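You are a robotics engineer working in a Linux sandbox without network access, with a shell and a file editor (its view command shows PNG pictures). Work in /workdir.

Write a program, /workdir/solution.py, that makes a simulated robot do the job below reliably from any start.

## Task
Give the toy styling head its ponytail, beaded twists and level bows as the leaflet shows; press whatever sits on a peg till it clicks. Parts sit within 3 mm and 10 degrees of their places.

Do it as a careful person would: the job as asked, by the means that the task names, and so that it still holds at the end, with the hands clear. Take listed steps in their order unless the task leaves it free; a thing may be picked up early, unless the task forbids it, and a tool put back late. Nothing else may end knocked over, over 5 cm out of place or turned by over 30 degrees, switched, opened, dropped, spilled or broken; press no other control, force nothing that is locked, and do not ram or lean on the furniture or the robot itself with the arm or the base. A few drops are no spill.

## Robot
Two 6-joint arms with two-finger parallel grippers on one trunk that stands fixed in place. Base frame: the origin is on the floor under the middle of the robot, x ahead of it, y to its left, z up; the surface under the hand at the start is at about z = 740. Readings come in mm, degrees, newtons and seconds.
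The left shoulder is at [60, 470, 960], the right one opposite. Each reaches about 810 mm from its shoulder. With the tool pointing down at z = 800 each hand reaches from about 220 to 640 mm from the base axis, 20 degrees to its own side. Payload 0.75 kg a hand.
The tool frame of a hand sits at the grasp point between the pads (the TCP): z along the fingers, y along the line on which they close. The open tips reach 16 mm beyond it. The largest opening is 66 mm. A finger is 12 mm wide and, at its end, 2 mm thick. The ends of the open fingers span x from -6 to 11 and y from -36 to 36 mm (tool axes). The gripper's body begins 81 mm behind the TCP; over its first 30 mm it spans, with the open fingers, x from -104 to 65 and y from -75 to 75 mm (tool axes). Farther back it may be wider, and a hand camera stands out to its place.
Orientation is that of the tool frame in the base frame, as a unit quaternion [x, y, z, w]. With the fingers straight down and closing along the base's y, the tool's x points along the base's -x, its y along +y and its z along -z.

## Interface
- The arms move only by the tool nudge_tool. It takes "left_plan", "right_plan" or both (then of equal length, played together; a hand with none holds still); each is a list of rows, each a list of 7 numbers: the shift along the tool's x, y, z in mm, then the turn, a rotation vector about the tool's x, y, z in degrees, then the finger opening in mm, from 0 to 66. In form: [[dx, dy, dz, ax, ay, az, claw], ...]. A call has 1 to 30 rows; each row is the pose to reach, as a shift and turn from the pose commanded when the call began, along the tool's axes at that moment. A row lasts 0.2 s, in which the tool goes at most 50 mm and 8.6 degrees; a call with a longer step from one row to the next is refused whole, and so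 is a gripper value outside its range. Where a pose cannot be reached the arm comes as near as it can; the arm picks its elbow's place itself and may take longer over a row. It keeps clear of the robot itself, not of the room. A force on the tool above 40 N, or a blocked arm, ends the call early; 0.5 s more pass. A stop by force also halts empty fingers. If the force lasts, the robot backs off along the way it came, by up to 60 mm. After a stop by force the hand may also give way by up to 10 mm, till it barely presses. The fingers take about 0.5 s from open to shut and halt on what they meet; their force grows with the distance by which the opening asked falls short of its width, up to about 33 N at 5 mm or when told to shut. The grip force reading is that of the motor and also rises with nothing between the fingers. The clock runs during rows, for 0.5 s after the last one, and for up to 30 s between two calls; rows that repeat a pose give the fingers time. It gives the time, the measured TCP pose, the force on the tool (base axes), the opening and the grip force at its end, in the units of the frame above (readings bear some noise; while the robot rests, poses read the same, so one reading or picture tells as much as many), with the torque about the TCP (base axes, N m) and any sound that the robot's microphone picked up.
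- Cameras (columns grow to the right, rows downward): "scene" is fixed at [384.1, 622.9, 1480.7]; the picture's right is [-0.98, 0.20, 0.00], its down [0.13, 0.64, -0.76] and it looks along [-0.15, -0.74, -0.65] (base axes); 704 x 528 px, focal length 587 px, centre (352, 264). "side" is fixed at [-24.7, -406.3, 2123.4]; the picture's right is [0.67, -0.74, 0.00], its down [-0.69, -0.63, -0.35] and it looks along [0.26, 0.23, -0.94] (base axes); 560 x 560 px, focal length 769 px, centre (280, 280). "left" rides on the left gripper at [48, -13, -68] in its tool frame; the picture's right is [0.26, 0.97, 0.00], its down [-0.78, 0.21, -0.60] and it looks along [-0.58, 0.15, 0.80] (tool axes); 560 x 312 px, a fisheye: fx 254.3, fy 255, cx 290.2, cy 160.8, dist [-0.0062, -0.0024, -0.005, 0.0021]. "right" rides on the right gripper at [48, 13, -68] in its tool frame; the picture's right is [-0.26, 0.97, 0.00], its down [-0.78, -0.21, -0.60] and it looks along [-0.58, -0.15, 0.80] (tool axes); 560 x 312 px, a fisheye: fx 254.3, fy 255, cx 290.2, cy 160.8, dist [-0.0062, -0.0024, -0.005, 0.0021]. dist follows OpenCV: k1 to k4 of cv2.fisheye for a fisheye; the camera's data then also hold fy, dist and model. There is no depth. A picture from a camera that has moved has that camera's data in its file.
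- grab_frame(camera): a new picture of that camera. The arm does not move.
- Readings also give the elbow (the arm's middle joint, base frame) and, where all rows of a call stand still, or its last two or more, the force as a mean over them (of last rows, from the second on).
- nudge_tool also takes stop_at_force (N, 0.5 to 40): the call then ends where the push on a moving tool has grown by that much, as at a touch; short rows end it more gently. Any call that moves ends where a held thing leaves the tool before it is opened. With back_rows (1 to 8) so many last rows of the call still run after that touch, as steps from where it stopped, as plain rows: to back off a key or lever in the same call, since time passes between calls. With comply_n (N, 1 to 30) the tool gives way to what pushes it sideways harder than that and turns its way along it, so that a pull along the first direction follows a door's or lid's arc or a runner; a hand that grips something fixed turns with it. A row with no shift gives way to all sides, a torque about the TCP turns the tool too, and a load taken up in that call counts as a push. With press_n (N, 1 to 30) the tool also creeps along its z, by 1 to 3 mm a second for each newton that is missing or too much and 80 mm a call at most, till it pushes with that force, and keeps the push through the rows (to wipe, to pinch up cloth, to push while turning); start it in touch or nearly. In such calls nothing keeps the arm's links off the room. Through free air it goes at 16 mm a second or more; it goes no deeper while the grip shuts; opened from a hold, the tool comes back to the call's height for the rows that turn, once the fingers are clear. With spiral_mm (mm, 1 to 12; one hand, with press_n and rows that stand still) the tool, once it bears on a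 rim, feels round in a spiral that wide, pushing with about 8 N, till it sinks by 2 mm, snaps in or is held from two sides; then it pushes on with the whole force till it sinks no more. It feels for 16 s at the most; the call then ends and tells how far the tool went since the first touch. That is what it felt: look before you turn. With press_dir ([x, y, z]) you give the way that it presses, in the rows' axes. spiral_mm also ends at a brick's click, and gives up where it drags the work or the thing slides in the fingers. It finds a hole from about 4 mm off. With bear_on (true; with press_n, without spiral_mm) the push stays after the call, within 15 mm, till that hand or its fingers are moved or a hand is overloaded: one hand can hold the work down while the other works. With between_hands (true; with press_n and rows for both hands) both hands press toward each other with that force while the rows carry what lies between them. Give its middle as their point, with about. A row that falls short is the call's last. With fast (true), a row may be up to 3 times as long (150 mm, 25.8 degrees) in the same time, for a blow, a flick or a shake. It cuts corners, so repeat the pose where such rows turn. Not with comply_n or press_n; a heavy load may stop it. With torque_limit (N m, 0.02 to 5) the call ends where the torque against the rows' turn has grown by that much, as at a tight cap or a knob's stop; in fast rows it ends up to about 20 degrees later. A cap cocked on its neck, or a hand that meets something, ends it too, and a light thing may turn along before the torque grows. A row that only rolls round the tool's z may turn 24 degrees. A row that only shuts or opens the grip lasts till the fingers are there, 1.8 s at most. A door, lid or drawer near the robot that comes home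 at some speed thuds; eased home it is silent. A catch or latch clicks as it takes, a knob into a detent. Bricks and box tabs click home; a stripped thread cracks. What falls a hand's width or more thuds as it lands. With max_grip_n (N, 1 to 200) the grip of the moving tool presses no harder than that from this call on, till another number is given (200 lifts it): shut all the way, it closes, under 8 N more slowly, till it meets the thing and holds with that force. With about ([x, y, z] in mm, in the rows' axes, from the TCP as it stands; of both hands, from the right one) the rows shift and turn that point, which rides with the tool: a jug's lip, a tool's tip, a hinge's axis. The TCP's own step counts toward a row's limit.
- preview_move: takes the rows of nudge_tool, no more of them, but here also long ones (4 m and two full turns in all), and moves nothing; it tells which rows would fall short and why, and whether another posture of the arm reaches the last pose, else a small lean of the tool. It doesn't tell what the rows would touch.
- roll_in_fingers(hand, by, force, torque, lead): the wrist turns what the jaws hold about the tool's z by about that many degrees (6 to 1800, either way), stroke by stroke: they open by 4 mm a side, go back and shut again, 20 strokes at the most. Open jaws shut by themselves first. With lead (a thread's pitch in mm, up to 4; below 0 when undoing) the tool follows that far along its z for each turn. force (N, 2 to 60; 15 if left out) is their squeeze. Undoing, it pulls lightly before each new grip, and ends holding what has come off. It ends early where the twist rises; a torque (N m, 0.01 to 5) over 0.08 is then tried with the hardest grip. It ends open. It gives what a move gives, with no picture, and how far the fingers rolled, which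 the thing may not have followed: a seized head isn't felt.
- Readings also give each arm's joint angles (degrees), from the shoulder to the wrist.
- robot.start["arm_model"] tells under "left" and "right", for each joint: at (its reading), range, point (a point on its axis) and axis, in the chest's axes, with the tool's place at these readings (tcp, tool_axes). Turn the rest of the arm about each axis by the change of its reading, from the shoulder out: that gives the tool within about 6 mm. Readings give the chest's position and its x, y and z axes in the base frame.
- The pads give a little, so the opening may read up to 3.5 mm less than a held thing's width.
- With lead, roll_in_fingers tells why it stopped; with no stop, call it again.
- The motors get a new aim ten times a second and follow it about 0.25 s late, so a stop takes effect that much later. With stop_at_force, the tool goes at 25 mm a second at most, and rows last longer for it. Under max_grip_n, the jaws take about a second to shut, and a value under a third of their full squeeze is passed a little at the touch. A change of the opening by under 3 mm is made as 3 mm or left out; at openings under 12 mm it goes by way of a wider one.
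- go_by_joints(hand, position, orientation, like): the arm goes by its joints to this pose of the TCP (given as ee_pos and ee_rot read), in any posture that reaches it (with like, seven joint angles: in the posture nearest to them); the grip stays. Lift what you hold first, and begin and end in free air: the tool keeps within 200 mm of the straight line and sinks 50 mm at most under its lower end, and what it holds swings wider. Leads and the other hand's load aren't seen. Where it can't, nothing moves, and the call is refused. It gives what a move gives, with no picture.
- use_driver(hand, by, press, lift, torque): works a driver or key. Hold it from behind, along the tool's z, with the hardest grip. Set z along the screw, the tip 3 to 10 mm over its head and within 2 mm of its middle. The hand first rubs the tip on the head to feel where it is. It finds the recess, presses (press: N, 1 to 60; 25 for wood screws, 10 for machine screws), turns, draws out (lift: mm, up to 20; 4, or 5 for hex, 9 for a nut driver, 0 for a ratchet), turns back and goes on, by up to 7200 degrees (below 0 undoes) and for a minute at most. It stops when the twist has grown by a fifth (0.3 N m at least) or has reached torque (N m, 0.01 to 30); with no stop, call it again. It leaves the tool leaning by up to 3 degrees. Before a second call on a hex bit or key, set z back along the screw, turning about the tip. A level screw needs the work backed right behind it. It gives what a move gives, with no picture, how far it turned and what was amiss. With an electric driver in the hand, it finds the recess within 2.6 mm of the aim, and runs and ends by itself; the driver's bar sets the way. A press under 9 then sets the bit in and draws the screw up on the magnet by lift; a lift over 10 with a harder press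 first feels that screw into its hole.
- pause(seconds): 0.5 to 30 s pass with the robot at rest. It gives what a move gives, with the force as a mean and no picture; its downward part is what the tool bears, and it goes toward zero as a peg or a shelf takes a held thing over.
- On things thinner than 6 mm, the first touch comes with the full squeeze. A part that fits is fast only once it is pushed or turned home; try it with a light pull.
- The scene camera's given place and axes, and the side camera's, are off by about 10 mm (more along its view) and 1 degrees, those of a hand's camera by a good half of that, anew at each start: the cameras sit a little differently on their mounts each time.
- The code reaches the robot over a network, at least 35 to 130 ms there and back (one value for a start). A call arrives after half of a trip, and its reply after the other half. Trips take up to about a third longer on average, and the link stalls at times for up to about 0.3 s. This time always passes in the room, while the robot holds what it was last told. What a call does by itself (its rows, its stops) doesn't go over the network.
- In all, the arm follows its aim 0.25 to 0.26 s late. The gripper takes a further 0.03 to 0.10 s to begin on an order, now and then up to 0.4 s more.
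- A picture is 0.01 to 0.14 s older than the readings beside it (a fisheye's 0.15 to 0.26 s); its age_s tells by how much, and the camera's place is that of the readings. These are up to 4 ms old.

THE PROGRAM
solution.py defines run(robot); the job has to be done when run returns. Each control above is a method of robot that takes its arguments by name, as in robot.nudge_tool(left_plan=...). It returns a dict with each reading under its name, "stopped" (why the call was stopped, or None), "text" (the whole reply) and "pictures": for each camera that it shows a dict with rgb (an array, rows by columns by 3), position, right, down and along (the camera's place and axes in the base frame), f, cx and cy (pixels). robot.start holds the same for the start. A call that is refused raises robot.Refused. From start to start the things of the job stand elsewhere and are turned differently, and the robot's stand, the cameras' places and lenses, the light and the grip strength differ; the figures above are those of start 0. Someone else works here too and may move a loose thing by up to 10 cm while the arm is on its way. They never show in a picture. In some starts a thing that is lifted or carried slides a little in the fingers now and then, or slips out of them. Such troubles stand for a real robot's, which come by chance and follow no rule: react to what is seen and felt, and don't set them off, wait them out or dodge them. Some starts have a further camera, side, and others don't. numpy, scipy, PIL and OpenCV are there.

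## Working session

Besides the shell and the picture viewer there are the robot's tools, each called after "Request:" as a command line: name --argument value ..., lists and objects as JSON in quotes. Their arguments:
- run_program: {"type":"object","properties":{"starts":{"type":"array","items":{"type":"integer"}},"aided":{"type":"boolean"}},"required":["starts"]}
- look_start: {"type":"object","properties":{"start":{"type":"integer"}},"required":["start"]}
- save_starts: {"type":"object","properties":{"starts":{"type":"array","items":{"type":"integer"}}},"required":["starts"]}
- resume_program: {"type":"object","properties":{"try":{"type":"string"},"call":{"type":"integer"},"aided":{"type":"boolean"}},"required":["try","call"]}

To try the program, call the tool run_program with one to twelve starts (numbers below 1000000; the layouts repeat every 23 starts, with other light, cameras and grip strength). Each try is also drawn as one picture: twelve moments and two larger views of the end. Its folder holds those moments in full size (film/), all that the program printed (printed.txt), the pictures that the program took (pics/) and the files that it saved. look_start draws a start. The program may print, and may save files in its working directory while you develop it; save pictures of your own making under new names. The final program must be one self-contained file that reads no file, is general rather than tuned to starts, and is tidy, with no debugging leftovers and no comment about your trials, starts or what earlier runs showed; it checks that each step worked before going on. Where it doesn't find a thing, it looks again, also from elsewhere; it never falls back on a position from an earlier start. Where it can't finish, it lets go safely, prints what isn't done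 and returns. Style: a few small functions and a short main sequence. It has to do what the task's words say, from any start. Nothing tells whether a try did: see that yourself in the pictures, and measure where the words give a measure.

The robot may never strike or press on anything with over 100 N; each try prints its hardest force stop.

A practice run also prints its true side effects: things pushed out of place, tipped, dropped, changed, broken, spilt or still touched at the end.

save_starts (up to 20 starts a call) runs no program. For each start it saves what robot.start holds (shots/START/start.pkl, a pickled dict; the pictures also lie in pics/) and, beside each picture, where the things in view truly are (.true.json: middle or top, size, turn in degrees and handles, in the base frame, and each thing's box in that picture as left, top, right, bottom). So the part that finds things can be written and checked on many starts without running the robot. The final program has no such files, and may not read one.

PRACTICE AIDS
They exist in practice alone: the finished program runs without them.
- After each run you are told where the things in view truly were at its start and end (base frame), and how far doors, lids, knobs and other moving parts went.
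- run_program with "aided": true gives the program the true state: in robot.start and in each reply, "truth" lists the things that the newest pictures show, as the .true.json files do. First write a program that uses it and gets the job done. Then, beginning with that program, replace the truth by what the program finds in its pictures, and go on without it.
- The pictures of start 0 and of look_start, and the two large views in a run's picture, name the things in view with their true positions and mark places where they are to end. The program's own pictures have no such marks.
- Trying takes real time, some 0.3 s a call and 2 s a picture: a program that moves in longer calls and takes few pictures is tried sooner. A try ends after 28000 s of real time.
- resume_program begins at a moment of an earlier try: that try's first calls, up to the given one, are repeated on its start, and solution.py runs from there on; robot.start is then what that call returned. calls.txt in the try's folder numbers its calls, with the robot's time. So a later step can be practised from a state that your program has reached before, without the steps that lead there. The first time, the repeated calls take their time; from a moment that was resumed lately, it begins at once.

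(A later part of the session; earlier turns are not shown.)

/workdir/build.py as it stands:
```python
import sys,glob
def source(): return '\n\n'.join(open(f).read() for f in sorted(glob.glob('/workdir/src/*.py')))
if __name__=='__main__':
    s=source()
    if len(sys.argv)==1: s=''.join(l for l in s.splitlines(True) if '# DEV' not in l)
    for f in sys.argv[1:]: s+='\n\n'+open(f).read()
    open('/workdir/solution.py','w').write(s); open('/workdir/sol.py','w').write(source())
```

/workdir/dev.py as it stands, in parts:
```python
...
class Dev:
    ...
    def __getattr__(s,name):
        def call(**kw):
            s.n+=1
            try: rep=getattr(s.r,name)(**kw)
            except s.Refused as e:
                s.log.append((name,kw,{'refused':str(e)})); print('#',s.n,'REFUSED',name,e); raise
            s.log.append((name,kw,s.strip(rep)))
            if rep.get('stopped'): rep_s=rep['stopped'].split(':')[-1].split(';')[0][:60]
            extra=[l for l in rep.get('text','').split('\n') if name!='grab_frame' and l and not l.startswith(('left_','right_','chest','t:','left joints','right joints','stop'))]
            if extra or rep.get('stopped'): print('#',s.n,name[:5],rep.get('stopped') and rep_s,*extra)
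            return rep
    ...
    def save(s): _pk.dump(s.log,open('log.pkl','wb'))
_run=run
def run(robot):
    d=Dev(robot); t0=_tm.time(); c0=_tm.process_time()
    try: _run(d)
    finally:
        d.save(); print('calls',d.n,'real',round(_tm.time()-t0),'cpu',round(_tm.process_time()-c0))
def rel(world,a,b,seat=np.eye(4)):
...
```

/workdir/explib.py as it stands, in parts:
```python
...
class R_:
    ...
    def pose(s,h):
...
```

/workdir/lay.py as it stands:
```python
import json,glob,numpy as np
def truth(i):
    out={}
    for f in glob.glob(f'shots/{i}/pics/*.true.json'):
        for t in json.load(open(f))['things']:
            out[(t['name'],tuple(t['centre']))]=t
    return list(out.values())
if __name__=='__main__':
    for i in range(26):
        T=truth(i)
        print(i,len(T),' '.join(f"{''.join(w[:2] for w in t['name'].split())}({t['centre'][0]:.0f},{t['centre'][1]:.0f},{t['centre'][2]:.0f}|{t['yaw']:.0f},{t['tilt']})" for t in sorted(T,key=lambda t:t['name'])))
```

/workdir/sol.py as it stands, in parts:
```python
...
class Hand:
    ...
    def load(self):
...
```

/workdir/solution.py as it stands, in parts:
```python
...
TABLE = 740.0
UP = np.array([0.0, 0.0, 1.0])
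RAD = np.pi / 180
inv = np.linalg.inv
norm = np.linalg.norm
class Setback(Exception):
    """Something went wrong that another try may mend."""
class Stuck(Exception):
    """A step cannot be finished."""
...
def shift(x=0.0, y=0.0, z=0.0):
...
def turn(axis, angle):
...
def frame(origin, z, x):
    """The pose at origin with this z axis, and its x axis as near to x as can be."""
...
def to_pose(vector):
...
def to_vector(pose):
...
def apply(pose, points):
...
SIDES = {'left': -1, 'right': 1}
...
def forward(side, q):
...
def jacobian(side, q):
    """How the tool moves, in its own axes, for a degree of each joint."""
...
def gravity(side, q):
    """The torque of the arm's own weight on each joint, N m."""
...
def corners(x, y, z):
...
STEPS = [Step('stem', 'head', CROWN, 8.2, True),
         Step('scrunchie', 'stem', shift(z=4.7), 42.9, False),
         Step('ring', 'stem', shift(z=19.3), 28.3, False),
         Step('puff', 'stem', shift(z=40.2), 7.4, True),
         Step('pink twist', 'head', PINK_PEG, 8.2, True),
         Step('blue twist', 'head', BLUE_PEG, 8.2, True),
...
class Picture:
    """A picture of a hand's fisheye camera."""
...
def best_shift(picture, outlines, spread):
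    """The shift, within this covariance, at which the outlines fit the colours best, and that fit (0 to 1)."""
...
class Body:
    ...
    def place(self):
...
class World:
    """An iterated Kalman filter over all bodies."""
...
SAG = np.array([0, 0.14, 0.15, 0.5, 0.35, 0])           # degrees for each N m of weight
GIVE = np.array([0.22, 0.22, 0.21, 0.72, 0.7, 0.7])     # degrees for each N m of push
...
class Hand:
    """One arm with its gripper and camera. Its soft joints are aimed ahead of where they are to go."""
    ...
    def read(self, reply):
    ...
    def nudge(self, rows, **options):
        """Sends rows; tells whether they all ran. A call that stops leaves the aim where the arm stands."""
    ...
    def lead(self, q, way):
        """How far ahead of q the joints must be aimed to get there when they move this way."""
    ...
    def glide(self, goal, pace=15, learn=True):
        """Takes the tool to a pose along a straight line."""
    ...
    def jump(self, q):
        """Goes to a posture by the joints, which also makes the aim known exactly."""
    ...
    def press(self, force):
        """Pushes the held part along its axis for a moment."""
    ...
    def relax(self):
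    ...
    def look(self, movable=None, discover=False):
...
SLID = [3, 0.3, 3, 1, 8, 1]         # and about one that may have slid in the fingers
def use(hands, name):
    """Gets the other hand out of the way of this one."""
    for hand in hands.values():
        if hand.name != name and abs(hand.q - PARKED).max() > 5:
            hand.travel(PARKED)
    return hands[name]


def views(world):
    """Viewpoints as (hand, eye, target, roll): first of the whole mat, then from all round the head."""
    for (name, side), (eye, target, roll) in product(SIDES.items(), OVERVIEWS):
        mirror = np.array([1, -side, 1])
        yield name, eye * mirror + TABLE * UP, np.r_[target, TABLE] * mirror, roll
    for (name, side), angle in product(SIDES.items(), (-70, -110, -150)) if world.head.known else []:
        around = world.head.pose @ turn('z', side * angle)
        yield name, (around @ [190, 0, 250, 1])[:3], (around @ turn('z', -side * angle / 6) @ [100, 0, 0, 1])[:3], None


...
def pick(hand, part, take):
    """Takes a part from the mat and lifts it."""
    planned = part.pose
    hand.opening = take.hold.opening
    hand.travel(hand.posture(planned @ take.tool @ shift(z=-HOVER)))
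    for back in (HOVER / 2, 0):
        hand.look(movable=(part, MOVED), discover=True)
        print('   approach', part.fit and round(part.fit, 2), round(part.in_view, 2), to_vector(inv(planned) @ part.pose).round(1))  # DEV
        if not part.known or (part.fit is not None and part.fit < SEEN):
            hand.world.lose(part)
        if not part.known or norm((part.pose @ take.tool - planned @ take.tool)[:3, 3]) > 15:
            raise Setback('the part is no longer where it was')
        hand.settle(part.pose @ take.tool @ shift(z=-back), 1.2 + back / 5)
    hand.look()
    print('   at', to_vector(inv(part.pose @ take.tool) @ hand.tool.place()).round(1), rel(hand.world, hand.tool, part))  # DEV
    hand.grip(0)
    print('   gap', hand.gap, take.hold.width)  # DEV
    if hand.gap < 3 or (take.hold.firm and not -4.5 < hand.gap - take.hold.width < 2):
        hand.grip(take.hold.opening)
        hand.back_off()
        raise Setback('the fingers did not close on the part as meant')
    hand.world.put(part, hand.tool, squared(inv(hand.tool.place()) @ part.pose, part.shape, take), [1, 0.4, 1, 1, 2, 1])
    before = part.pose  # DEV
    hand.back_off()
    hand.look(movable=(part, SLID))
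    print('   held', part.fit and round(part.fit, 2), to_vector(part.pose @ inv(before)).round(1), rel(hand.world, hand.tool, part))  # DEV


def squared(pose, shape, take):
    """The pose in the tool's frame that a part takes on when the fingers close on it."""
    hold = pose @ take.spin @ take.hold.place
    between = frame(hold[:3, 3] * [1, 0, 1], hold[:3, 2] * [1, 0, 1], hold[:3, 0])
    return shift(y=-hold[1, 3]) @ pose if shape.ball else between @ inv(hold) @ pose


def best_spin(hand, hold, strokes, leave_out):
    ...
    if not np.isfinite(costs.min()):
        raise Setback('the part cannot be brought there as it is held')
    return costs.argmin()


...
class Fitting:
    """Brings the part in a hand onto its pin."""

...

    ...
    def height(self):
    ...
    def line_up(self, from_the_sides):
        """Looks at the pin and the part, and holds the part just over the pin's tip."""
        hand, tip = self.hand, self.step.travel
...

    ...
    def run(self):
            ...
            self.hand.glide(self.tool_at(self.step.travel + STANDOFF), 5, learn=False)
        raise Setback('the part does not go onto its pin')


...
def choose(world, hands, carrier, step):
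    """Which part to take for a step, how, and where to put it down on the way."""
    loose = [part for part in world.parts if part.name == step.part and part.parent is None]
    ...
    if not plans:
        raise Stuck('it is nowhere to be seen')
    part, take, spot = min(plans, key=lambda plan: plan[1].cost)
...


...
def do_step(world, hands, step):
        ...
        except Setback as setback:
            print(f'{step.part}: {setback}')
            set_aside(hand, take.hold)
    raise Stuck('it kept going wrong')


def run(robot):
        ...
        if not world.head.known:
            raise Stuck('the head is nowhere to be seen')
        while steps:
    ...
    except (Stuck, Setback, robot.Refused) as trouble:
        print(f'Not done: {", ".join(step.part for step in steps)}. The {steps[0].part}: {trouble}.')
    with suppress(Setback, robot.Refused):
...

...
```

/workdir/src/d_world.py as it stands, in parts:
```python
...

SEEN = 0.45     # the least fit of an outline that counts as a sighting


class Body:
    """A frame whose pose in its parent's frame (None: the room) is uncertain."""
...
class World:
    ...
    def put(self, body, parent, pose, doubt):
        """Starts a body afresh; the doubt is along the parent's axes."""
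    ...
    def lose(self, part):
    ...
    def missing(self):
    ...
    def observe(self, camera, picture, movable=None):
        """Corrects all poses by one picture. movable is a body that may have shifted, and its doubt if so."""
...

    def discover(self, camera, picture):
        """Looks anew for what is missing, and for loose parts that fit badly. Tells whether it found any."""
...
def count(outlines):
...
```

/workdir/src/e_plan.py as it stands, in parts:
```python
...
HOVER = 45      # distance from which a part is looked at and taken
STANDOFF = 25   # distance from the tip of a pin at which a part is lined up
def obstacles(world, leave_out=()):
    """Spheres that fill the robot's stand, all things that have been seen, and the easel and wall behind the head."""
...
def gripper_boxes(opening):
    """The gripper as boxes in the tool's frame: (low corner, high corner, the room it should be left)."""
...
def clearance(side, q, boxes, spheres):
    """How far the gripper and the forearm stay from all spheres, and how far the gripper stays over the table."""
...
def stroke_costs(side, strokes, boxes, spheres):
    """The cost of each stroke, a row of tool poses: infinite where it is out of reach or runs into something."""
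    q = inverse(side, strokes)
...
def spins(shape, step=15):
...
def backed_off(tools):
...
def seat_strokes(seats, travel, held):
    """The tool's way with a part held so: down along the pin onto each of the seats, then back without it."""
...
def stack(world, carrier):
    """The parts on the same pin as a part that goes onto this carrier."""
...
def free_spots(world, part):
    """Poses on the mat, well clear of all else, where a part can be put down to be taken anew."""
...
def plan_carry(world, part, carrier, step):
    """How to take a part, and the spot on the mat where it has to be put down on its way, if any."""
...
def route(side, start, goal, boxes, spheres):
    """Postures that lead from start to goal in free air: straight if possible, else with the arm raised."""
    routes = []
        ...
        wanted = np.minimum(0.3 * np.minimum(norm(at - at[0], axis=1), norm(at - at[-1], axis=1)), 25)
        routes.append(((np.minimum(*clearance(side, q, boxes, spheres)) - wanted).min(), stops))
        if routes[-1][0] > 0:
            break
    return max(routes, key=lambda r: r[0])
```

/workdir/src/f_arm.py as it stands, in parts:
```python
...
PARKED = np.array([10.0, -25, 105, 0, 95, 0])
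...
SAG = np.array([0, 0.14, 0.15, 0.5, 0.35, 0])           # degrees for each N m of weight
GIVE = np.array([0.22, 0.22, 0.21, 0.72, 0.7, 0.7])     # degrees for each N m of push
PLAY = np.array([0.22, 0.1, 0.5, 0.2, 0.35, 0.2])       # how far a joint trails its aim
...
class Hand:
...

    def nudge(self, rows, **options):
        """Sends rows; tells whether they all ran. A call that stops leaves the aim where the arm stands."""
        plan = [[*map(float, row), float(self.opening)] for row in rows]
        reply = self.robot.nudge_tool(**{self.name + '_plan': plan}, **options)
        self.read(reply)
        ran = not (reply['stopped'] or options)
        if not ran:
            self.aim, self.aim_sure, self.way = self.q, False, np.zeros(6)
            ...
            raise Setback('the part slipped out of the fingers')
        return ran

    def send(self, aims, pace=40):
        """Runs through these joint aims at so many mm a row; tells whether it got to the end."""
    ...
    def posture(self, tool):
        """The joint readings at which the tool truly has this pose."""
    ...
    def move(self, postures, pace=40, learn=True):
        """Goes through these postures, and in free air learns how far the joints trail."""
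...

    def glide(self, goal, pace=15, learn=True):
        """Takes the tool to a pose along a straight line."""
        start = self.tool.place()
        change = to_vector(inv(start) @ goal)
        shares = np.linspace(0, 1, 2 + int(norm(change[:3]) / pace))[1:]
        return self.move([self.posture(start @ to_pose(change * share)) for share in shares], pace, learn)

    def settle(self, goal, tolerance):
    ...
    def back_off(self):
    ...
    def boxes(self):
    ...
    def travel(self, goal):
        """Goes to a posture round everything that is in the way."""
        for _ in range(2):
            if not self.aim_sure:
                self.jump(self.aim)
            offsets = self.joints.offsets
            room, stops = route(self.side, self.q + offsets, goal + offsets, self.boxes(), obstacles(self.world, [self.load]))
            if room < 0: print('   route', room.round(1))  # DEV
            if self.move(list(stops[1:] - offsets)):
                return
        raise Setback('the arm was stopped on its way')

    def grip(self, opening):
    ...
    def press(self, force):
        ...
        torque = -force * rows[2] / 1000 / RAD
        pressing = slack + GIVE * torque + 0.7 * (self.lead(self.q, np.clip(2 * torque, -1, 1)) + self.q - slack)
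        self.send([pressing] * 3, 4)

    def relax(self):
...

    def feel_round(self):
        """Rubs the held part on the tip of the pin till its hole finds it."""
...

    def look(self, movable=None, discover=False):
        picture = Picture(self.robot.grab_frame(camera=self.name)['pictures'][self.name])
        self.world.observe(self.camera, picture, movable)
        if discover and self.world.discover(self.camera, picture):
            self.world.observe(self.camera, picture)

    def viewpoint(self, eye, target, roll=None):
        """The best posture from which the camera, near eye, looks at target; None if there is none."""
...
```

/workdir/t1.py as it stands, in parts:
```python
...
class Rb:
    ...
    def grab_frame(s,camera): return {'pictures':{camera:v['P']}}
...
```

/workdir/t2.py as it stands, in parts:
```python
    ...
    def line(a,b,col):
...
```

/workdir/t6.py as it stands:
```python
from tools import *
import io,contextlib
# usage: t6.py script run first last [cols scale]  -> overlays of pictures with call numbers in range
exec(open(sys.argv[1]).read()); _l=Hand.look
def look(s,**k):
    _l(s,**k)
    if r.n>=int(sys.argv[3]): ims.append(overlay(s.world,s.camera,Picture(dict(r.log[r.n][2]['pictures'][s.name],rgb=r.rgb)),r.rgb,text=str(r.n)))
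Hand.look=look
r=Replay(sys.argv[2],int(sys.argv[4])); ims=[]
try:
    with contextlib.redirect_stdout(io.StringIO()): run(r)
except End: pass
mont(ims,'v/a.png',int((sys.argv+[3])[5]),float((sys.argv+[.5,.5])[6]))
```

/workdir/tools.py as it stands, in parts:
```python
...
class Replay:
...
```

View /workdir/v/a.png

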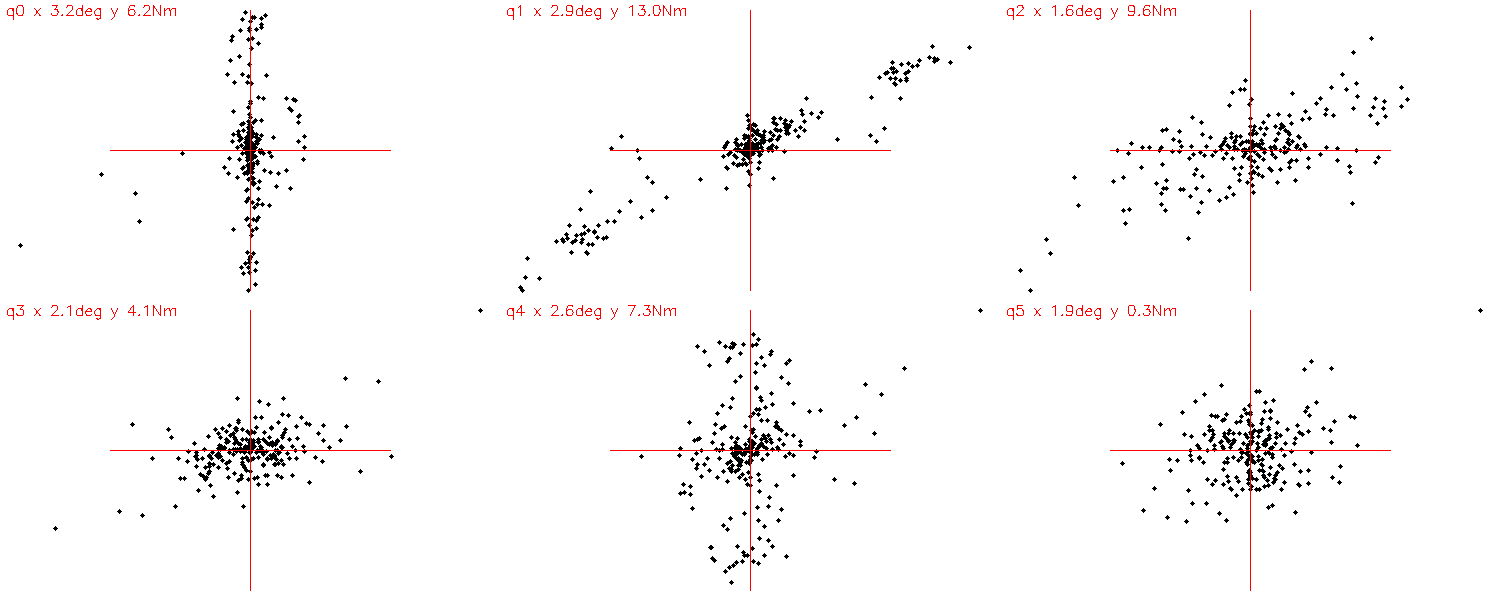

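```bash
cd /workdir && sed -n 136,141p runs/012_start21/calls.txt | cut -c1-150; cat > x_give.py <<'E'
def run(robot):
    w=World(); h=Hand(robot,w,'left'); h.opening=0
    # a short spiral-free stop makes the aim equal to the measured pose
    h.nudge(np.zeros((2,6)),press_n=1); print(h.aim_sure)
    try: h.jump(h.q+h.lead(h.q,np.zeros(6)))
    except Exception as e: print(e); return
    slack=h.aim.copy(); G=np.array([0.9,.22,.25,.73,.7,2]); out=[]
    for F in [s*m*np.array(d) for d in ([1,0,0],[0,1,0],[0,0,1],[.7,.7,0],[.7,-.7,0]) for s in (1,-1) for m in (6,12,18)]:
        T=forward(h.side,h.q); J=jacobian(h.side,h.q); tq=J[:3].T@(T[:3,:3].T@F)/1000/RAD
        if F@[.12,.75,.65]>12: continue
        aim=slack+G*tq; start=inv(forward(h.side,h.aim))
        rows=[[*map(float,to_vector(start@forward(h.side,a))),0.] for a in list(np.linspace(h.aim,aim,6)[1:])+[aim]*5]
        rep=robot.nudge_tool(left_plan=rows); h.read(rep); h.aim=aim
        T=forward(h.side,h.q); J=jacobian(h.side,h.q)
        tau=J[:3].T@(T[:3,:3].T@h.force)/1000/RAD+J[3:].T@(T[:3,:3].T@rep['left_ft_torque'])
        out.append((F,h.aim-h.q+SAG*gravity(h.side,h.q),tau,h.force,T[:3,3],h.q))
        if rep['stopped']: print(rep['stopped']); break
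    _pk.dump(out,open('give.pkl','wb')); print(len(out))
E
python3 - <<'E'
import build
d=open('/workdir/dev.py').read()
open('/workdir/solution.py','w').write(build.source()+'\nimport pickle as _pk\n'+open('/workdir/x_give.py').read())
E
```

```text
136 208.5 s nudge_tool
137 210.2 s nudge_tool
138 211.8 s nudge_tool
139 213.9 s nudge_tool
140 215.5 s nudge_tool
141 217.2 s nudge_tool
```

Request:
resume_program --try "012_start21" --call 139

```text
start 21: the program ran to its end; ended at 267 s after 22 calls; force stops 0; side effects: sty twist pink is still touched; picture: runs/013_start21/film.png
truly, at the start (base frame, mm): pink toy scrunchie middle [368.0, -184.0, 747.0], turned 6.0 degrees; yellow ponytail ring middle [422.0, 256.0, 746.0], turned -23.0 degrees; white hair bead middle [542.0, 5.0, 748.0], turned 154.0 degrees; purple hair bead middle [259.0, 94.0, 748.0], turned 75.0 degrees; white hair bead middle [549.0, 275.0, 748.0], turned 62.0 degrees; purple hair bead middle [464.0, -100.0, 748.0], turned -60.0 degrees; ponytail stem middle [309.0, -35.0, 751.0], turned 1.0 degrees; curly hair puff middle [424.0, 172.0, 763.0], turned -14.0 degrees; pink banded hair twist middle [438.0, 340.0, 750.0], turned 85.0 degrees; pink ball bobble middle [316.0, 22.0, 751.0], turned 113.0 degrees; blue banded hair twist middle [461.0, -61.0, 750.0], turned -101.0 degrees; blue ball bobble middle [316.0, 168.0, 751.0], turned 61.0 degrees; green toy bow middle [518.0, 141.0, 748.0], turned 158.0 degrees; green toy bow middle [355.0, -61.0, 748.0], turned -104.0 degrees
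truly, at the end (base frame, mm): pink toy scrunchie middle [428.0, 49.0, 916.0], turned -133.0 degrees; yellow ponytail ring middle [428.0, 49.0, 930.0], turned -174.0 degrees; white hair bead middle [542.0, 5.0, 748.0], turned 154.0 degrees; purple hair bead middle [259.0, 94.0, 748.0], turned 75.0 degrees; white hair bead middle [549.0, 275.0, 748.0], turned 62.0 degrees; purple hair bead middle [464.0, -100.0, 748.0], turned -60.0 degrees; ponytail stem middle [428.0, 49.0, 928.0], turned -161.0 degrees; curly hair puff middle [428.0, 49.0, 968.0], turned 45.0 degrees; pink banded hair twist middle [440.0, 115.0, 903.0], turned 38.0 degrees; pink ball bobble middle [316.0, 22.0, 751.0], turned 113.0 degrees; blue banded hair twist middle [461.0, -61.0, 750.0], turned -101.0 degrees; blue ball bobble middle [316.0, 168.0, 751.0], turned 61.0 degrees; green toy bow middle [518.0, 141.0, 748.0], turned 158.0 degrees; green toy bow middle [355.0, -61.0, 748.0], turned -104.0 degrees; leaflet middle [679.0, -69.0, 873.0], turned -89.0 degrees; white round brick middle [288.0, -510.0, 752.0], turned 84.0 degrees
False
stopped in row 6 (left hand): the arm was blocked; the commanded pose is now the measured one
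20
```

```bash
cd /workdir && python3 - <<'E'
import pickle,numpy as np
np.set_printoptions(suppress=True,linewidth=200,precision=2)
O=pickle.load(open('runs/013_start21/give.pkl','rb'))
for F,lag,tau,f,p,q in O: print(np.round(F),'F',(-f).round(),'lag',lag.round(1),'tau',(-tau).round(1),(p-O[0][4]).round(1))
lag=np.array([o[1] for o in O[:-1]]); tau=-np.array([o[2] for o in O[:-1]])
for j in range(6):
    c=np.polyfit(lag[:,j],tau[:,j],1); print(j,(1/c[0]).round(2),c[1].round(2),(tau[:,j]-np.polyval(c,lag[:,j])).std().round(2))
E
```

```text
[6 0 0] F [16. -3.  0.] lag [-1.9 -0.1 -0.1  0.6 -0.5 -0. ] tau [-4.5 -1.2 -2.7  1.6 -2.5  0. ] [0. 0. 0.]
[12  0  0] F [6. 1. 3.] lag [-3.9 -0.2 -0.3  1.1 -1.  -0.1] tau [-2.8 -2.1 -1.7  1.2 -0.7 -0. ] [ 0.3 -0.1 -0.2]
[18  0  0] F [15.  2.  2.] lag [-5.8 -0.3 -0.5  1.6 -1.5 -0.1] tau [-6.5 -2.2 -2.8  2.  -1.8  0. ] [ 0.3 -0.  -0.6]
[-6  0  0] F [-9.  2.  3.] lag [ 1.9  0.1  0.4 -0.3  0.5 -0. ] tau [ 3.1 -0.8  0.9 -0.6  2.1  0. ] [-0.4 -0.2  0.2]
[-12   0   0] F [-14.   2.   3.] lag [ 3.9  0.2  0.5 -0.8  1.   0.1] tau [ 4.8 -0.7  1.6 -1.1  2.8 -0. ] [-0.6 -0.1  0.5]
[-18   0   0] F [-24.   2.   5.] lag [ 5.8  0.3  0.6 -1.5  1.5 -0.1] tau [ 8.3 -1.   2.7 -2.   4.4 -0.1] [-0.9 -0.1  0.8]
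[0 6 0] F [6. 6. 2.] lag [-2.1  0.   0.1 -0.3  0.3 -0. ] tau [-4.4 -1.5 -1.   0.6 -0.1  0. ] [-0.5 -0.1 -0. ]
[ 0 12  0] F [-2. 14.  4.] lag [-4.2  0.   0.2 -0.4  0.8  0. ] tau [-4.5 -1.3  0.5 -0.6  2.2 -0. ] [-0.3  0.1 -0.2]
[ 0 -6  0] F [ 6. -8.  2.] lag [ 2.  -0.1 -0.1  0.3 -0.4 -0.1] tau [ 0.7 -1.3 -1.7  1.3 -1.4  0.1] [-0.3 -0.3  0.2]
[  0 -12   0] F [ -1. -13.   2.] lag [ 4.1 -0.  -0.2  0.5 -0.7 -0.1] tau [ 5.1 -1.4 -1.1  1.  -1.1 -0.1] [-0.3 -0.4  0.3]
[  0 -18   0] F [ -4. -20.   3.] lag [ 6.2 -0.1 -0.3  0.7 -1.1  0.2] tau [ 8.6 -1.5 -1.1  1.  -1.5  0. ] [-0.3 -0.6  0.4]
[0 0 6] F [ 9. -2.  6.] lag [-0.1 -0.7 -0.2  0.8  0.5  0.2] tau [-1.9 -3.6 -2.7  1.9 -0.3  0.1] [-0.4 -0.3  0. ]
[ 0  0 12] F [ 2.  1. 14.] lag [-0.1 -1.3 -0.5  1.4  1.   0.2] tau [-0.8 -6.7 -2.9  2.4  1.8  0.1] [-0.4 -0.4  0.1]
[ 0  0 18] F [ 7. -0. 20.] lag [-0.1 -2.  -0.8  2.1  1.5  0.3] tau [ -2.  -10.4  -5.1   4.    2.    0.1] [-0.5 -0.4  0.1]
[ 0  0 -6] F [ 7. -2. -5.] lag [-0.   0.6  0.5 -0.5 -0.5  0.2] tau [-1.9  1.9 -0.3 -0.  -2.1  0.1] [-0.3 -0.3  0.1]
[  0   0 -12] F [  3.  -2. -10.] lag [-0.   1.3  0.8 -1.2 -1.   0.1] tau [-0.3  4.8  1.5 -1.4 -2.1  0.1] [-0.1 -0.2 -0.1]
[  0   0 -18] F [ -2.  -2. -15.] lag [-0.   1.9  1.1 -1.8 -1.4 -0. ] tau [ 1.3  7.3  3.  -2.7 -2.2 -0. ] [-0.  -0.2 -0.2]
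[4. 4. 0.] F [-0.  7.  3.] lag [-2.8 -0.1  0.1  0.3 -0.1 -0.1] tau [-2.3 -1.3 -0.2  0.1  1.3  0. ] [ 0.1 -0.1 -0.4]
[8. 8. 0.] F [12.  8.  2.] lag [-5.6 -0.1 -0.   0.6 -0.2 -0. ] tau [-7.4 -1.8 -1.9  1.1 -0.5  0. ] [ 0.  -0.  -0.5]
[13. 13.  0.] F [ 6. -4. -2.] lag [-8.5 -0.2 -0.1  0.6 -0.3 -0.1] tau [-0.4  0.7 -0.6  0.2 -1.3  0.1] [ 0.  -0.2 -0.2]
0 0.8 -0.21 1.3
1 0.23 -1.16 0.41
2 0.25 -1.05 0.76
3 0.67 0.25 0.46
4 0.52 0.17 0.93
5 3.23 0.01 0.04
```

```bash
cd /workdir
cat > state.py <<'E'
from tools import *
import io,contextlib
N=int(sys.argv[2]); r=Replay(sys.argv[1],N); F=[]
_i=Fitting.__init__
def init(s,*a): _i(s,*a); F.append(s)
Fitting.__init__=init
_l=Fitting.lower
def lower(s):
    if r.n==N: raise End
    return _l(s)
Fitting.lower=lower
try:
    with contextlib.redirect_stdout(io.StringIO()): run(r)
except End: pass
f=F[-1]; f.hand.robot=None; print(r.n,f.step.part); pickle.dump(f,open(sys.argv[3] if len(sys.argv)>3 else 'state.pkl','wb'))
E
cat > xbuild.py <<'E'
import build,sys,base64,zlib
b=base64.b64encode(zlib.compress(open(sys.argv[2] if len(sys.argv)>2 else 'state.pkl','rb').read())).decode()
s=build.source()+f'''
import pickle as _p,io as _io,base64 as _b,zlib as _z
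class _U(_p.Unpickler):
    def find_class(s,m,n): return globals()[n] if m in('tools','__main__') else super().find_class(m,n)
def load_state(robot):
    f=_U(_io.BytesIO(_z.decompress(_b.b64decode("{b}")))).load(); f.hand.robot=robot; return f
'''+open(sys.argv[1]).read()+open('dev.py').read()
open('solution.py','w').write(s)
E
cp -r src src_012
python3 state.py 12 167
cat > x_tap.py <<'E'
def run(robot):
    GIVE[:]=[.78,.22,.25,.7,.55,3]
    f=load_state(robot); h=f.hand; tip=f.step.travel
    at=lambda x,y,z: f.carrier.place()@f.seat@shift(x,y,z)@inv(f.part.pose)
    now=lambda: (inv(f.carrier.place()@f.seat)@f.part.place())[:3,3].round(1)
    for y in (0,1.5,-1.5):
        for x in (-3,-1.5,0,1.5,3):
            h.glide(at(x,y,tip+9),5,learn=False); h.glide(at(x,y,tip+3),4); a=now()
            h.glide(at(x,y,tip-3.5),4,learn=False); b=now()
            h.press(7); c=now()
            h.relax()
            h.glide(h.tool.place()@f.part.pose@shift(z=tip+5-f.height())@inv(f.part.pose),4,learn=False)
            print(x,y,a,b,c)
            if h.clicked: return
        before=f.part.pose; h.glide(at(0,0,tip+20)); h.look(movable=(f.part,SLID)); print('fit',f.part.fit,to_vector(inv(before)@f.part.pose).round(1))
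E
python3 xbuild.py x_tap.py; ls -la solution.py
```

```text
167 blue twist
-rw-r--r-- 1 agent agent 411566 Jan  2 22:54 solution.py
```

Request:
resume_program --try "012_start21" --call 167

```text
start 21: the program ran to its end; ended at 400 s after 96 calls; force stops 0; side effects: sty twist blue is still touched; picture: runs/014_start21/film.png
truly, at the start (base frame, mm): pink toy scrunchie middle [368.0, -184.0, 747.0], turned 6.0 degrees; yellow ponytail ring middle [422.0, 256.0, 746.0], turned -23.0 degrees; white hair bead middle [542.0, 5.0, 748.0], turned 154.0 degrees; purple hair bead middle [259.0, 94.0, 748.0], turned 75.0 degrees; white hair bead middle [549.0, 275.0, 748.0], turned 62.0 degrees; purple hair bead middle [464.0, -100.0, 748.0], turned -60.0 degrees; ponytail stem middle [309.0, -35.0, 751.0], turned 1.0 degrees; curly hair puff middle [424.0, 172.0, 763.0], turned -14.0 degrees; pink banded hair twist middle [438.0, 340.0, 750.0], turned 85.0 degrees; pink ball bobble middle [316.0, 22.0, 751.0], turned 113.0 degrees; blue banded hair twist middle [461.0, -61.0, 750.0], turned -101.0 degrees; blue ball bobble middle [316.0, 168.0, 751.0], turned 61.0 degrees; green toy bow middle [518.0, 141.0, 748.0], turned 158.0 degrees; green toy bow middle [355.0, -61.0, 748.0], turned -104.0 degrees
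truly, at the end (base frame, mm): pink toy scrunchie middle [428.0, 49.0, 916.0], turned -133.0 degrees; yellow ponytail ring middle [428.0, 49.0, 930.0], turned -174.0 degrees; white hair bead middle [542.0, 5.0, 748.0], turned 154.0 degrees; purple hair bead middle [259.0, 94.0, 748.0], turned 75.0 degrees; white hair bead middle [549.0, 275.0, 748.0], turned 62.0 degrees; purple hair bead middle [464.0, -100.0, 748.0], turned -60.0 degrees; ponytail stem middle [428.0, 49.0, 928.0], turned -161.0 degrees; curly hair puff middle [428.0, 49.0, 968.0], turned 45.0 degrees; pink banded hair twist middle [440.0, 115.0, 903.0], turned 38.0 degrees; pink ball bobble middle [316.0, 22.0, 751.0], turned 113.0 degrees; blue banded hair twist middle [446.0, -37.0, 921.0], turned -149.0 degrees; blue ball bobble middle [316.0, 168.0, 751.0], turned 61.0 degrees; green toy bow middle [518.0, 141.0, 748.0], turned 158.0 degrees; green toy bow middle [355.0, -61.0, 748.0], turned -104.0 degrees; leaflet middle [679.0, -69.0, 873.0], turned -89.0 degrees; floral chest drawer middle [398.0, 647.0, 780.0], turned -87.0 degrees
-3 0 [-2.8 -1.  10.9] [-1.3 -0.5  5. ] [-1.7 -0.6  2.5]
-1.5 0 [-1.7  0.1 10.7] [-0.4 -0.2  8. ] [-1.6 -1.   4. ]
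0 0 [ 0.3 -0.6 10.6] [4.  0.5 9.1] [4.7 0.9 8.9]
1.5 0 [ 1.4 -0.  10.9] [5.4 0.1 9.1] [5.9 0.6 8.8]
3 0 [ 2.7 -0.9 10.3] [6.3 1.1 9.1] [6.8 0.9 8.8]
fit 0.78784823 [ 0.  0.  0.  0. -0. -0.]
-3 1.5 [-2.9  1.4 10.8] [0.3 2.2 9.3] [1.3 2.1 8.8]
-1.5 1.5 [-2.1  1.4 10.7] [2.  2.2 9.2] [2.3 1.8 8.9]
0 1.5 [-0.1  1.4 10.7] [3.7 2.5 9.1] [4.  2.4 8.8]
1.5 1.5 [ 1.4  3.  11.5] [4.3 3.6 9.2] [4.8 3.9 8.9]
3 1.5 [ 2.4  1.4 10.6] [6.5 2.5 8.9] [6.9 2.3 8.6]
fit 0.8042326 [ 0. -0.  0.  0.  0.  0.]
-3 -1.5 [-3.  -2.7 11.5] [-0.4 -1.2  7.9] [-1.2 -0.8  5.4]
-1.5 -1.5 [-1.2 -2.  10.5] [ 0.  -1.   7.7] [-1.2 -0.9  4.3]
0 -1.5 [-0.2 -1.6 11.6] [ 3.8 -1.5  8.9] [ 4.4 -2.4  8.5]
1.5 -1.5 [ 1.7 -1.8 11.7] [ 4.8 -1.2  8.8] [ 5.7 -1.7  8.3]
3 -1.5 [ 3.6 -2.4 11. ] [ 6.  -0.8  8.6] [ 7.  -1.   8.3]
fit 0.76275355 [-0.  -0.   0.1  0.   0.   0. ]
calls 96 real 162 cpu 1
```

```bash
cd /workdir && python3 - <<'E'
import re
def sub(f,a,b):
    s=open(f).read(); assert s.count(a)==1,(f,a,s.count(a)); open(f,'w').write(s.replace(a,b))
f='src/f_arm.py'
sub(f,"GIVE = np.array([0.22, 0.22, 0.21, 0.72, 0.7, 0.7])     #","GIVE = np.array([0.75, 0.22, 0.25, 0.7, 0.56, 3])       #")
sub(f,'''    def nudge(self, rows, **options):''','''    def nudge(self, rows):''')
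sub(f,'''{self.name + '_plan': plan}, **options)
        self.read(reply)
        ran = not (reply['stopped'] or options)
        if not ran:''','''{self.name + '_plan': plan})
        self.read(reply)
        if reply['stopped']:''')
sub(f,'''        return ran
''','''        return not reply['stopped']
''')
sub(f,'''    def glide(self, goal, pace=15, learn=True):
        """Takes the tool to a pose along a straight line."""
        start = self.tool.place()
        change = to_vector(inv(start) @ goal)
        shares = np.linspace(0, 1, 2 + int(norm(change[:3]) / pace))[1:]
        return self.move([self.posture(start @ to_pose(change * share)) for share in shares], pace, learn)
''','''    def glide(self, *goals, pace=15, learn=True):
        """Takes the tool through these poses along straight lines."""
        poses = [self.tool.place()]
        for goal in goals:
            start, change = poses[-1], to_vector(inv(poses[-1]) @ goal)
            poses += [start @ to_pose(change * share) for share in np.linspace(0, 1, 2 + int(norm(change[:3]) / pace))[1:]]
        self.move(list(self.posture(np.array(poses[1:]))), pace, learn)
''')
sub(f,'''            if not self.aim_sure:
                self.jump(self.aim)
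            offsets = self.joints.offsets
            room, stops = route(self.side, self.q + offsets, goal + offsets, self.boxes(), obstacles(self.world, [self.load]))
            if room < 0: print('   route', room.round(1))  # DEV
''','''            if not self.aim_sure:
                with suppress(self.robot.Refused):
                    self.jump(self.aim)
            offsets = self.joints.offsets
            room, stops = route(self.side, self.q + offsets, goal + offsets, self.boxes(), obstacles(self.world, [self.load]))
            if room < -1: print('   route', room.round(1))  # DEV
            if room < -8:
                raise Setback('there is no clear way for the arm')
''')
sub(f,'''        pressing = slack + GIVE * torque + 0.7 * (self.lead(self.q, np.clip(2 * torque, -1, 1)) + self.q - slack)
        self.send([pressing] * 3, 4)
''','''        friction = self.q + self.lead(self.q, np.clip(2 * torque, -1, 1)) - slack
        self.send([slack + np.clip(GIVE * torque + 0.7 * friction, -6, 6)] * 3, 6)
''')
s=open(f).read(); a=s.index('    def feel_round'); b=s.index('    def look('); open(f,'w').write(s[:a]+s[b:])
sub(f,'''    def look(self, movable=None, discover=False):
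        picture = Picture(self.robot.grab_frame(camera=self.name)['pictures'][self.name])
        self.world.observe(self.camera, picture, movable)
        if discover and self.world.discover(self.camera, picture):
            self.world.observe(self.camera, picture)
''','''    def look(self, at=None):
        """Takes a picture and learns from it. The part held, or the loose part looked at, may have moved."""
        world, picture = self.world, Picture(self.robot.grab_frame(camera=self.name)['pictures'][self.name])
        if self.load:
            world.swivel(self.camera, picture, self.load)
        world.observe(self.camera, picture, (self.load, SLID) if self.load else (at, MOVED))
        if not self.load and world.discover(self.camera, picture):
            world.observe(self.camera, picture)
''')
f='src/d_world.py'
sub(f,'''SEEN = 0.45     # the least fit of an outline that counts as a sighting
''','''SEEN = 0.45                     # the least fit of an outline that counts as a sighting
MOVED = [25, 25, 0, 0, 0, 15]   # the doubt about a part that may have been moved on the mat
SLID = [3, 0.3, 3, 1, 8, 1]     # and about one that may have slid in the fingers
''')
sub(f,'''    def discover(self, camera, picture):''','''    def swivel(self, camera, picture, part):
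        """Lets a held part turn about the line between the fingers if it fits clearly better so."""
        def fit(pose):
            outlines = self.view(camera, picture, [(part, part.parent.place() @ pose)])[0].get(part, [])
            return best_shift(picture, outlines, 25 * np.eye(2))[1] if count(outlines) > 20 else 0

        pads, present = shift(2.7, 0, 10), fit(part.pose)
        if present < 0.6:
            best = max(pads @ turn('y', np.arange(-60, 61, 6)) @ inv(pads) @ part.pose, key=fit)
            print('   swivel', round(present, 2), round(fit(best), 2), to_vector(best @ inv(part.pose))[4].round())  # DEV
            if fit(best) > present + 0.15:
                self.put(part, part.parent, best, SLID)

    def discover(self, camera, picture):''')
f='src/e_plan.py'
sub(f,'''        routes.append(((np.minimum(*clearance(side, q, boxes, spheres)) - wanted).min(), stops))
        if routes[-1][0] > 0:
            break
    return max(routes, key=lambda r: r[0])''','''        room = np.minimum(*clearance(side, q, boxes, spheres))
        routes.append(((room - wanted).min(), room.min() - min(room[0], 0), stops))
        if routes[-1][0] > 0:
            break
    return max(routes, key=lambda r: r[0])[1:]''')
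sub(f,'''"""Postures that lead from start to goal in free air: straight if possible, else with the arm raised."""''','''"""The least clearance on the way from start to goal, and its postures: straight, else with the arm raised."""''')
E
cat > src/g_task.py <<'E'
# ---------------------------------------------------------------- finding things

# Where a hand's camera stands (x, y toward its own side, height), where it looks, and the roll of the wrist.
OVERVIEWS = [((330, 90, 400), (380, 20), 40), ((400, 140, 390), (500, 60), -60), ((420, 330, 340), (470, 260), -30),
             ((300, 300, 330), (320, 240), 60), ((300, 120, 370), (290, 40), 130)]


def use(hands, name):
    """Gets the other hand out of the way of this one."""
    for hand in hands.values():
        if hand.name != name and abs(hand.q - PARKED).max() > 5:
            hand.travel(PARKED)
    return hands.get(name)


def views(world):
    """Viewpoints as (hand, eye, target, roll): first of the whole mat, then from all round the head."""
    for (name, side), (eye, target, roll) in product(SIDES.items(), OVERVIEWS):
        mirror = np.array([1, -side, 1])
        yield name, eye * mirror + TABLE * UP, np.r_[target, TABLE] * mirror, roll
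    for (name, side), angle in product(SIDES.items(), (-70, -110, -150)) if world.head.known else []:
        around = world.head.pose @ turn('z', side * angle)
        yield name, (around @ [190, 0, 250, 1])[:3], (around @ turn('z', -side * angle / 6) @ [100, 0, 0, 1])[:3], None


def search(world, hands, found):
    """Looks from one viewpoint after another till found() holds."""
    for name, *view in views(world):
        q = None if found() else hands[name].viewpoint(*view)
        if q is not None:
            with suppress(Setback):
                use(hands, name).travel(q)
                hands[name].look()


# ---------------------------------------------------------------- handling a part

STRIDE = 6.5    # how far a part is lowered at a time
# Where a part is tried, one place after the other, off the axis on which its pin is seen.
TRIES = [1.3 * np.sqrt(k) * np.array([-np.cos(2.4 * k), np.sin(2.4 * k)]) for k in range(10)]


def pick(hand, part, take):
    """Takes a part from the mat and lifts it."""
    planned = part.pose
    hand.opening = take.hold.opening
    hand.travel(hand.posture(planned @ take.tool @ shift(z=-HOVER)))
    for back in (HOVER / 2, 0):
        hand.look(part)
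        if not part.known or (part.fit is not None and part.fit < SEEN):
            hand.world.lose(part)
        if not part.known or norm((part.pose @ take.tool - planned @ take.tool)[:3, 3]) > 15:
            raise Setback('the part is no longer where it was')
        hand.settle(part.pose @ take.tool @ shift(z=-back), 1.2 + back / 5)
    hand.look()
    note = f'   at {to_vector(inv(part.pose @ take.tool) @ hand.tool.place())[:3].round(1)} fit {part.fit or 0:.2f}'  # DEV
    hand.grip(0)
    note += f' gap {hand.gap - take.hold.width:.1f}'  # DEV
    if hand.gap < 3 or (take.hold.firm and not -4.5 < hand.gap - take.hold.width < 2):
        print(note)  # DEV
        hand.grip(take.hold.opening)
        hand.back_off()
        raise Setback('the fingers did not close on the part as meant')
    hand.world.put(part, hand.tool, squared(inv(hand.tool.place()) @ part.pose, part.shape, take), [1, 0.4, 1, 1, 2, 1])
    before = part.pose  # DEV
    hand.back_off()
    hand.look()
    print(note, f'held {part.fit or 0:.2f}', (inv(before) @ part.pose)[:3, 3].round(1), to_vector(part.pose @ inv(before))[3:].round())  # DEV


def squared(pose, shape, take):
    """The pose in the tool's frame that a part takes on when the fingers close on it."""
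    hold = pose @ take.spin @ take.hold.place
    between = frame(hold[:3, 3] * [1, 0, 1], hold[:3, 2] * [1, 0, 1], hold[:3, 0])
    return shift(y=-hold[1, 3]) @ pose if shape.ball else between @ inv(hold) @ pose


def cheapest(hand, hold, strokes, leave_out=()):
    """Which of these strokes with the held part suits the arm best."""
    costs = stroke_costs(hand.side, strokes, gripper_boxes(hold.opening), obstacles(hand.world, [hand.load, *leave_out]))
    if not np.isfinite(costs.min()):
        raise Setback('the part cannot be brought there as it is held')
    if costs.min() > 6: print('   stroke cost', costs.min().round(1))  # DEV
    return costs.argmin()


def let_go(hand, hold, carrier, pose, doubt):
    part = hand.load
    hand.world.put(part, carrier, pose, doubt)
    hand.grip(hold.opening)
    hand.back_off()
    hand.look(None if carrier else part)
    print(f'   left {part.fit or 0:.2f} {part.in_view:.2f}', to_vector(inv(pose) @ part.pose).round(1))  # DEV


def over_table(tools, opening):
    """These tool poses, raised as far as it takes to keep the fingertips off the table."""
    tips = apply(tools, corners((-2.5, 8), (-opening / 2 - 3.5, opening / 2 + 3.5), [16]))
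    return shift(z=np.maximum(TABLE + 1 - tips[..., 2].min(-1), 0)) @ tools


def put_down(hand, hold, spots):
    """Sets the held part down on the mat, at the one of these spots that suits best."""
    part = hand.load
    spots = (np.array(spots)[:, None] @ spins(part.shape, 6 if len(spots) == 1 else 30)).reshape(-1, 4, 4)
    spot = spots[cheapest(hand, hold, backed_off(over_table(spots @ inv(part.pose), hold.opening)))]
    hand.travel(hand.posture(spot @ inv(part.pose) @ shift(z=-HOVER)))
    hand.look()
    down = over_table(shift(z=-0.5) @ spot @ inv(part.pose), hold.opening)
    hand.glide(shift(z=6) @ down)
    hand.glide(down, learn=False)
    let_go(hand, hold, None, spot, [3, 3, 0.2, 0.2, 0.2, 0.1 if part.shape.round and not part.shape.lies else 10])


class Fitting:
    """Brings the part in a hand onto its pin."""

    def __init__(self, hand, hold, carrier, step):
        self.hand, self.hold, self.part, self.carrier, self.step = hand, hold, hand.load, carrier, step
        self.seat = step.seat

    def tool_at(self, height, aside=(0, 0)):
        return self.carrier.place() @ self.seat @ shift(*aside, height) @ inv(self.part.pose)

    def position(self):
        """Where the part is from its seat: aside (x, y) and height."""
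        at = (inv(self.carrier.place() @ self.seat) @ self.part.place())[:3, 3]
        return at[:2], at[2]

    def show(self, text):  # DEV
        self.note += f' {text}' + ','.join(f'{v:.1f}' for v in np.r_[self.position()])  # DEV

    def line_up(self, from_the_sides):
        """Looks at the pin and the part, and holds the part just over the pin's tip."""
        hand, tip, seats = self.hand, self.step.travel, self.step.seat @ spins(self.part.shape)
        strokes = seat_strokes(self.carrier.place() @ seats, tip, self.part.pose)
        self.seat = seats[cheapest(hand, self.hold, strokes, stack(hand.world, self.carrier))]
        planned = self.part.pose
        for side in (40, -40) if from_the_sides else []:
            view = self.tool_at(tip) @ shift(0, side, -60)
            if stroke_costs(hand.side, view[None, None], hand.boxes(), obstacles(hand.world, [self.part]))[0] < 8:
                hand.travel(hand.posture(view))
                hand.look()
        hand.travel(hand.posture(self.tool_at(tip + STANDOFF)))
        for height in (tip + 10, tip + 3):
            hand.look()
            if norm(to_vector(inv(planned) @ self.part.pose)[3:]) > 8:
                return False
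            hand.settle(self.tool_at(height), [1.2, 1.2, 1.5] if height < tip + 5 else 5)
        return True

    def advance(self, goal, aside):
        """Lowers the part to this height, with a light push if need be; tells whether it got there."""
        enough = max(goal + 2.5, 4.5)
        self.hand.glide(self.tool_at(goal, aside), pace=4, learn=False)
        if self.position()[1] > enough:
            self.hand.press(7)
            self.show('p' if self.position()[1] < enough else 'X')  # DEV
        return self.position()[1] < enough

    def lower(self):
        """Lowers the part along the pin. Where it catches, it is lifted and tried again a little aside."""
        tries, goal = list(TRIES), np.inf
        while goal > 0 and not self.hand.clicked:
            goal = max(self.position()[1] - STRIDE, -0.5)
            if not self.advance(goal, tries[0]):
                del tries[0]
                if not tries:
                    return False
                (aside, height), goal = self.position(), np.inf
                self.hand.glide(self.tool_at(height + 4, aside), self.tool_at(height + 8, tries[0]),
                                self.tool_at(height + 2.5, tries[0]), pace=4, learn=False)
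        return True

    def on_pin(self):
        aside, height = self.position()
        return norm(aside) < 5 and -3.5 < height < 4.5

    def press_home(self):
        self.show('down ')  # DEV
        for force in (10, 15, 20, 25, 30, 34) if self.step.clicks else []:
            if self.on_pin() and not self.hand.clicked:
                self.hand.press(force)
                if self.hand.clicked or force > 33: self.show(f'{force}N({-self.hand.force @ -(self.carrier.place() @ self.seat)[:3, 2]:.0f}) ')  # DEV
        self.hand.relax()
        return self.hand.clicked if self.step.clicks else self.on_pin()

    def run(self):
        for attempt in range(4):
            self.hand.clicked = False
            if self.line_up(self.part.shape.lies or attempt > 0):
                self.note = f'   fit {self.part.fit or 0:.2f} {self.carrier.fit or 0:.2f}'; self.show('lined ')  # DEV
                if self.lower() and self.press_home():
                    print(self.note, 'tool', (self.part.pose[:3, :3] @ np.r_[self.position()]).round(1))  # DEV
                    doubt = [0.2, 0.2, 0.3, 1, 1, 0.5] if self.step.clicks else [0.8, 0.8, 0.5, 2, 2, 0.1]
                    return let_go(self.hand, self.hold, self.carrier, self.seat, doubt)
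                print(self.note)  # DEV
                self.hand.glide(self.tool_at(self.step.travel + STANDOFF, self.position()[0]), pace=5, learn=False)
                self.hand.look()
        raise Setback('the part does not go onto its pin')


# ---------------------------------------------------------------- the job

def choose(world, hands, carrier, step):
    """Which part to take for a step, how, and where to put it down on the way."""
    loose = [part for part in world.parts if part.name == step.part and part.parent is None]
    for _ in range(2):
        search(world, hands, lambda: any(part.known for part in loose))
    plans = [(part, *plan_carry(world, part, carrier, step)) for part in loose if part.known]
    if not plans:
        raise Stuck('it is nowhere to be seen')
    part, take, spot = min(plans, key=lambda plan: plan[1].cost)
    if not np.isfinite(take.cost):
        raise Stuck('it is out of reach')
    return part, take, spot


def do_step(world, hands, step):
    carrier = next(thing for thing in world.things if thing.name == step.onto)
    for _ in range(8):
        part, take, spot = choose(world, hands, carrier, step)
        print(step.part, take.hand, round(take.cost, 1), 'tilt', round(np.degrees(np.arccos(-take.tool[2, 2])) * np.sign((inv(take.spin) @ take.tool)[2, 0])), 'relay' if spot is not None else '', '#', hands['left'].robot.n)  # DEV
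        hand = hands[take.hand]
        try:
            pick(use(hands, take.hand), part, take)
            if spot is None:
                return Fitting(hand, take.hold, carrier, step).run()
            put_down(hand, take.hold, [spot])
        except Setback as setback:
            print(f'{step.part}: {setback}')
            if hand.load:
                put_down(hand, take.hold, free_spots(world, part))
    raise Stuck('it kept going wrong')


def run(robot):
    world = World()
    hands = {name: Hand(robot, world, name) for name in SIDES}
    steps = list(STEPS)
    try:
        for hand in hands.values():
            hand.jump(PARKED)
        search(world, hands, lambda: not world.missing())
        if not world.head.known:
            raise Stuck('the head is nowhere to be seen')
        while steps:
            do_step(world, hands, steps[0])
            del steps[0]
    except (Stuck, Setback, robot.Refused) as trouble:
        print(f'Not done: {", ".join(step.part for step in steps)}. The {steps[0].part}: {trouble}.')
    with suppress(Setback, robot.Refused):
        use(hands, None)
    return world  # DEV
E
python3 - <<'E'
s=open('/workdir/dev.py').read()
s=s.replace("if extra or rep.get('stopped'): print(","extra=[l[:150] for l in extra if l!='heard: snap']\n            if extra or rep.get('stopped'): print(")
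s=s.replace("    try: _run(d)\n","    import builtins,sys,io; buf=io.StringIO(); out=sys.stdout; sys.stdout=buf\n    try: _run(d)\n")
s=s.replace("d.save(); print('calls',d.n,'real',round(_tm.time()-t0),'cpu',round(_tm.process_time()-c0))",
"sys.stdout=out; d.save(); open('notes.txt','w').write(buf.getvalue()); print(*[l for l in buf.getvalue().splitlines() if l.startswith('Not done')],'calls',d.n,'real',round(_tm.time()-t0),'cpu',round(_tm.process_time()-c0))")
open('/workdir/dev.py','w').write(s)
E
python3 build.py dev.py; python3 t6.py empty.py 12 150 182 2 0.5; python3 -m pyflakes solution.py 2>&1 | head
```

```text
python3.13: No module named pyflakesTraceback (most recent call last):
  File "/workdir/t6.py", line 11, in <module>
    with contextlib.redirect_stdout(io.StringIO()): run(r)
                                                    ~~~^^^
  File "sol.py", line 1351, in run
    do_step(world, hands, steps[0])
    ~~~~~~~^^^^^^^^^^^^^^^^^^^^^^^^
  File "sol.py", line 1329, in do_step
    pick(use(hands, take.hand), part, take)
    ~~~~^^^^^^^^^^^^^^^^^^^^^^^^^^^^^^^^^^^
  File "sol.py", line 1152, in pick
    hand.look(part)
    ~~~~~~~~~^^^^^^
TypeError: look() takes 1 positional argument but 2 were given
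```

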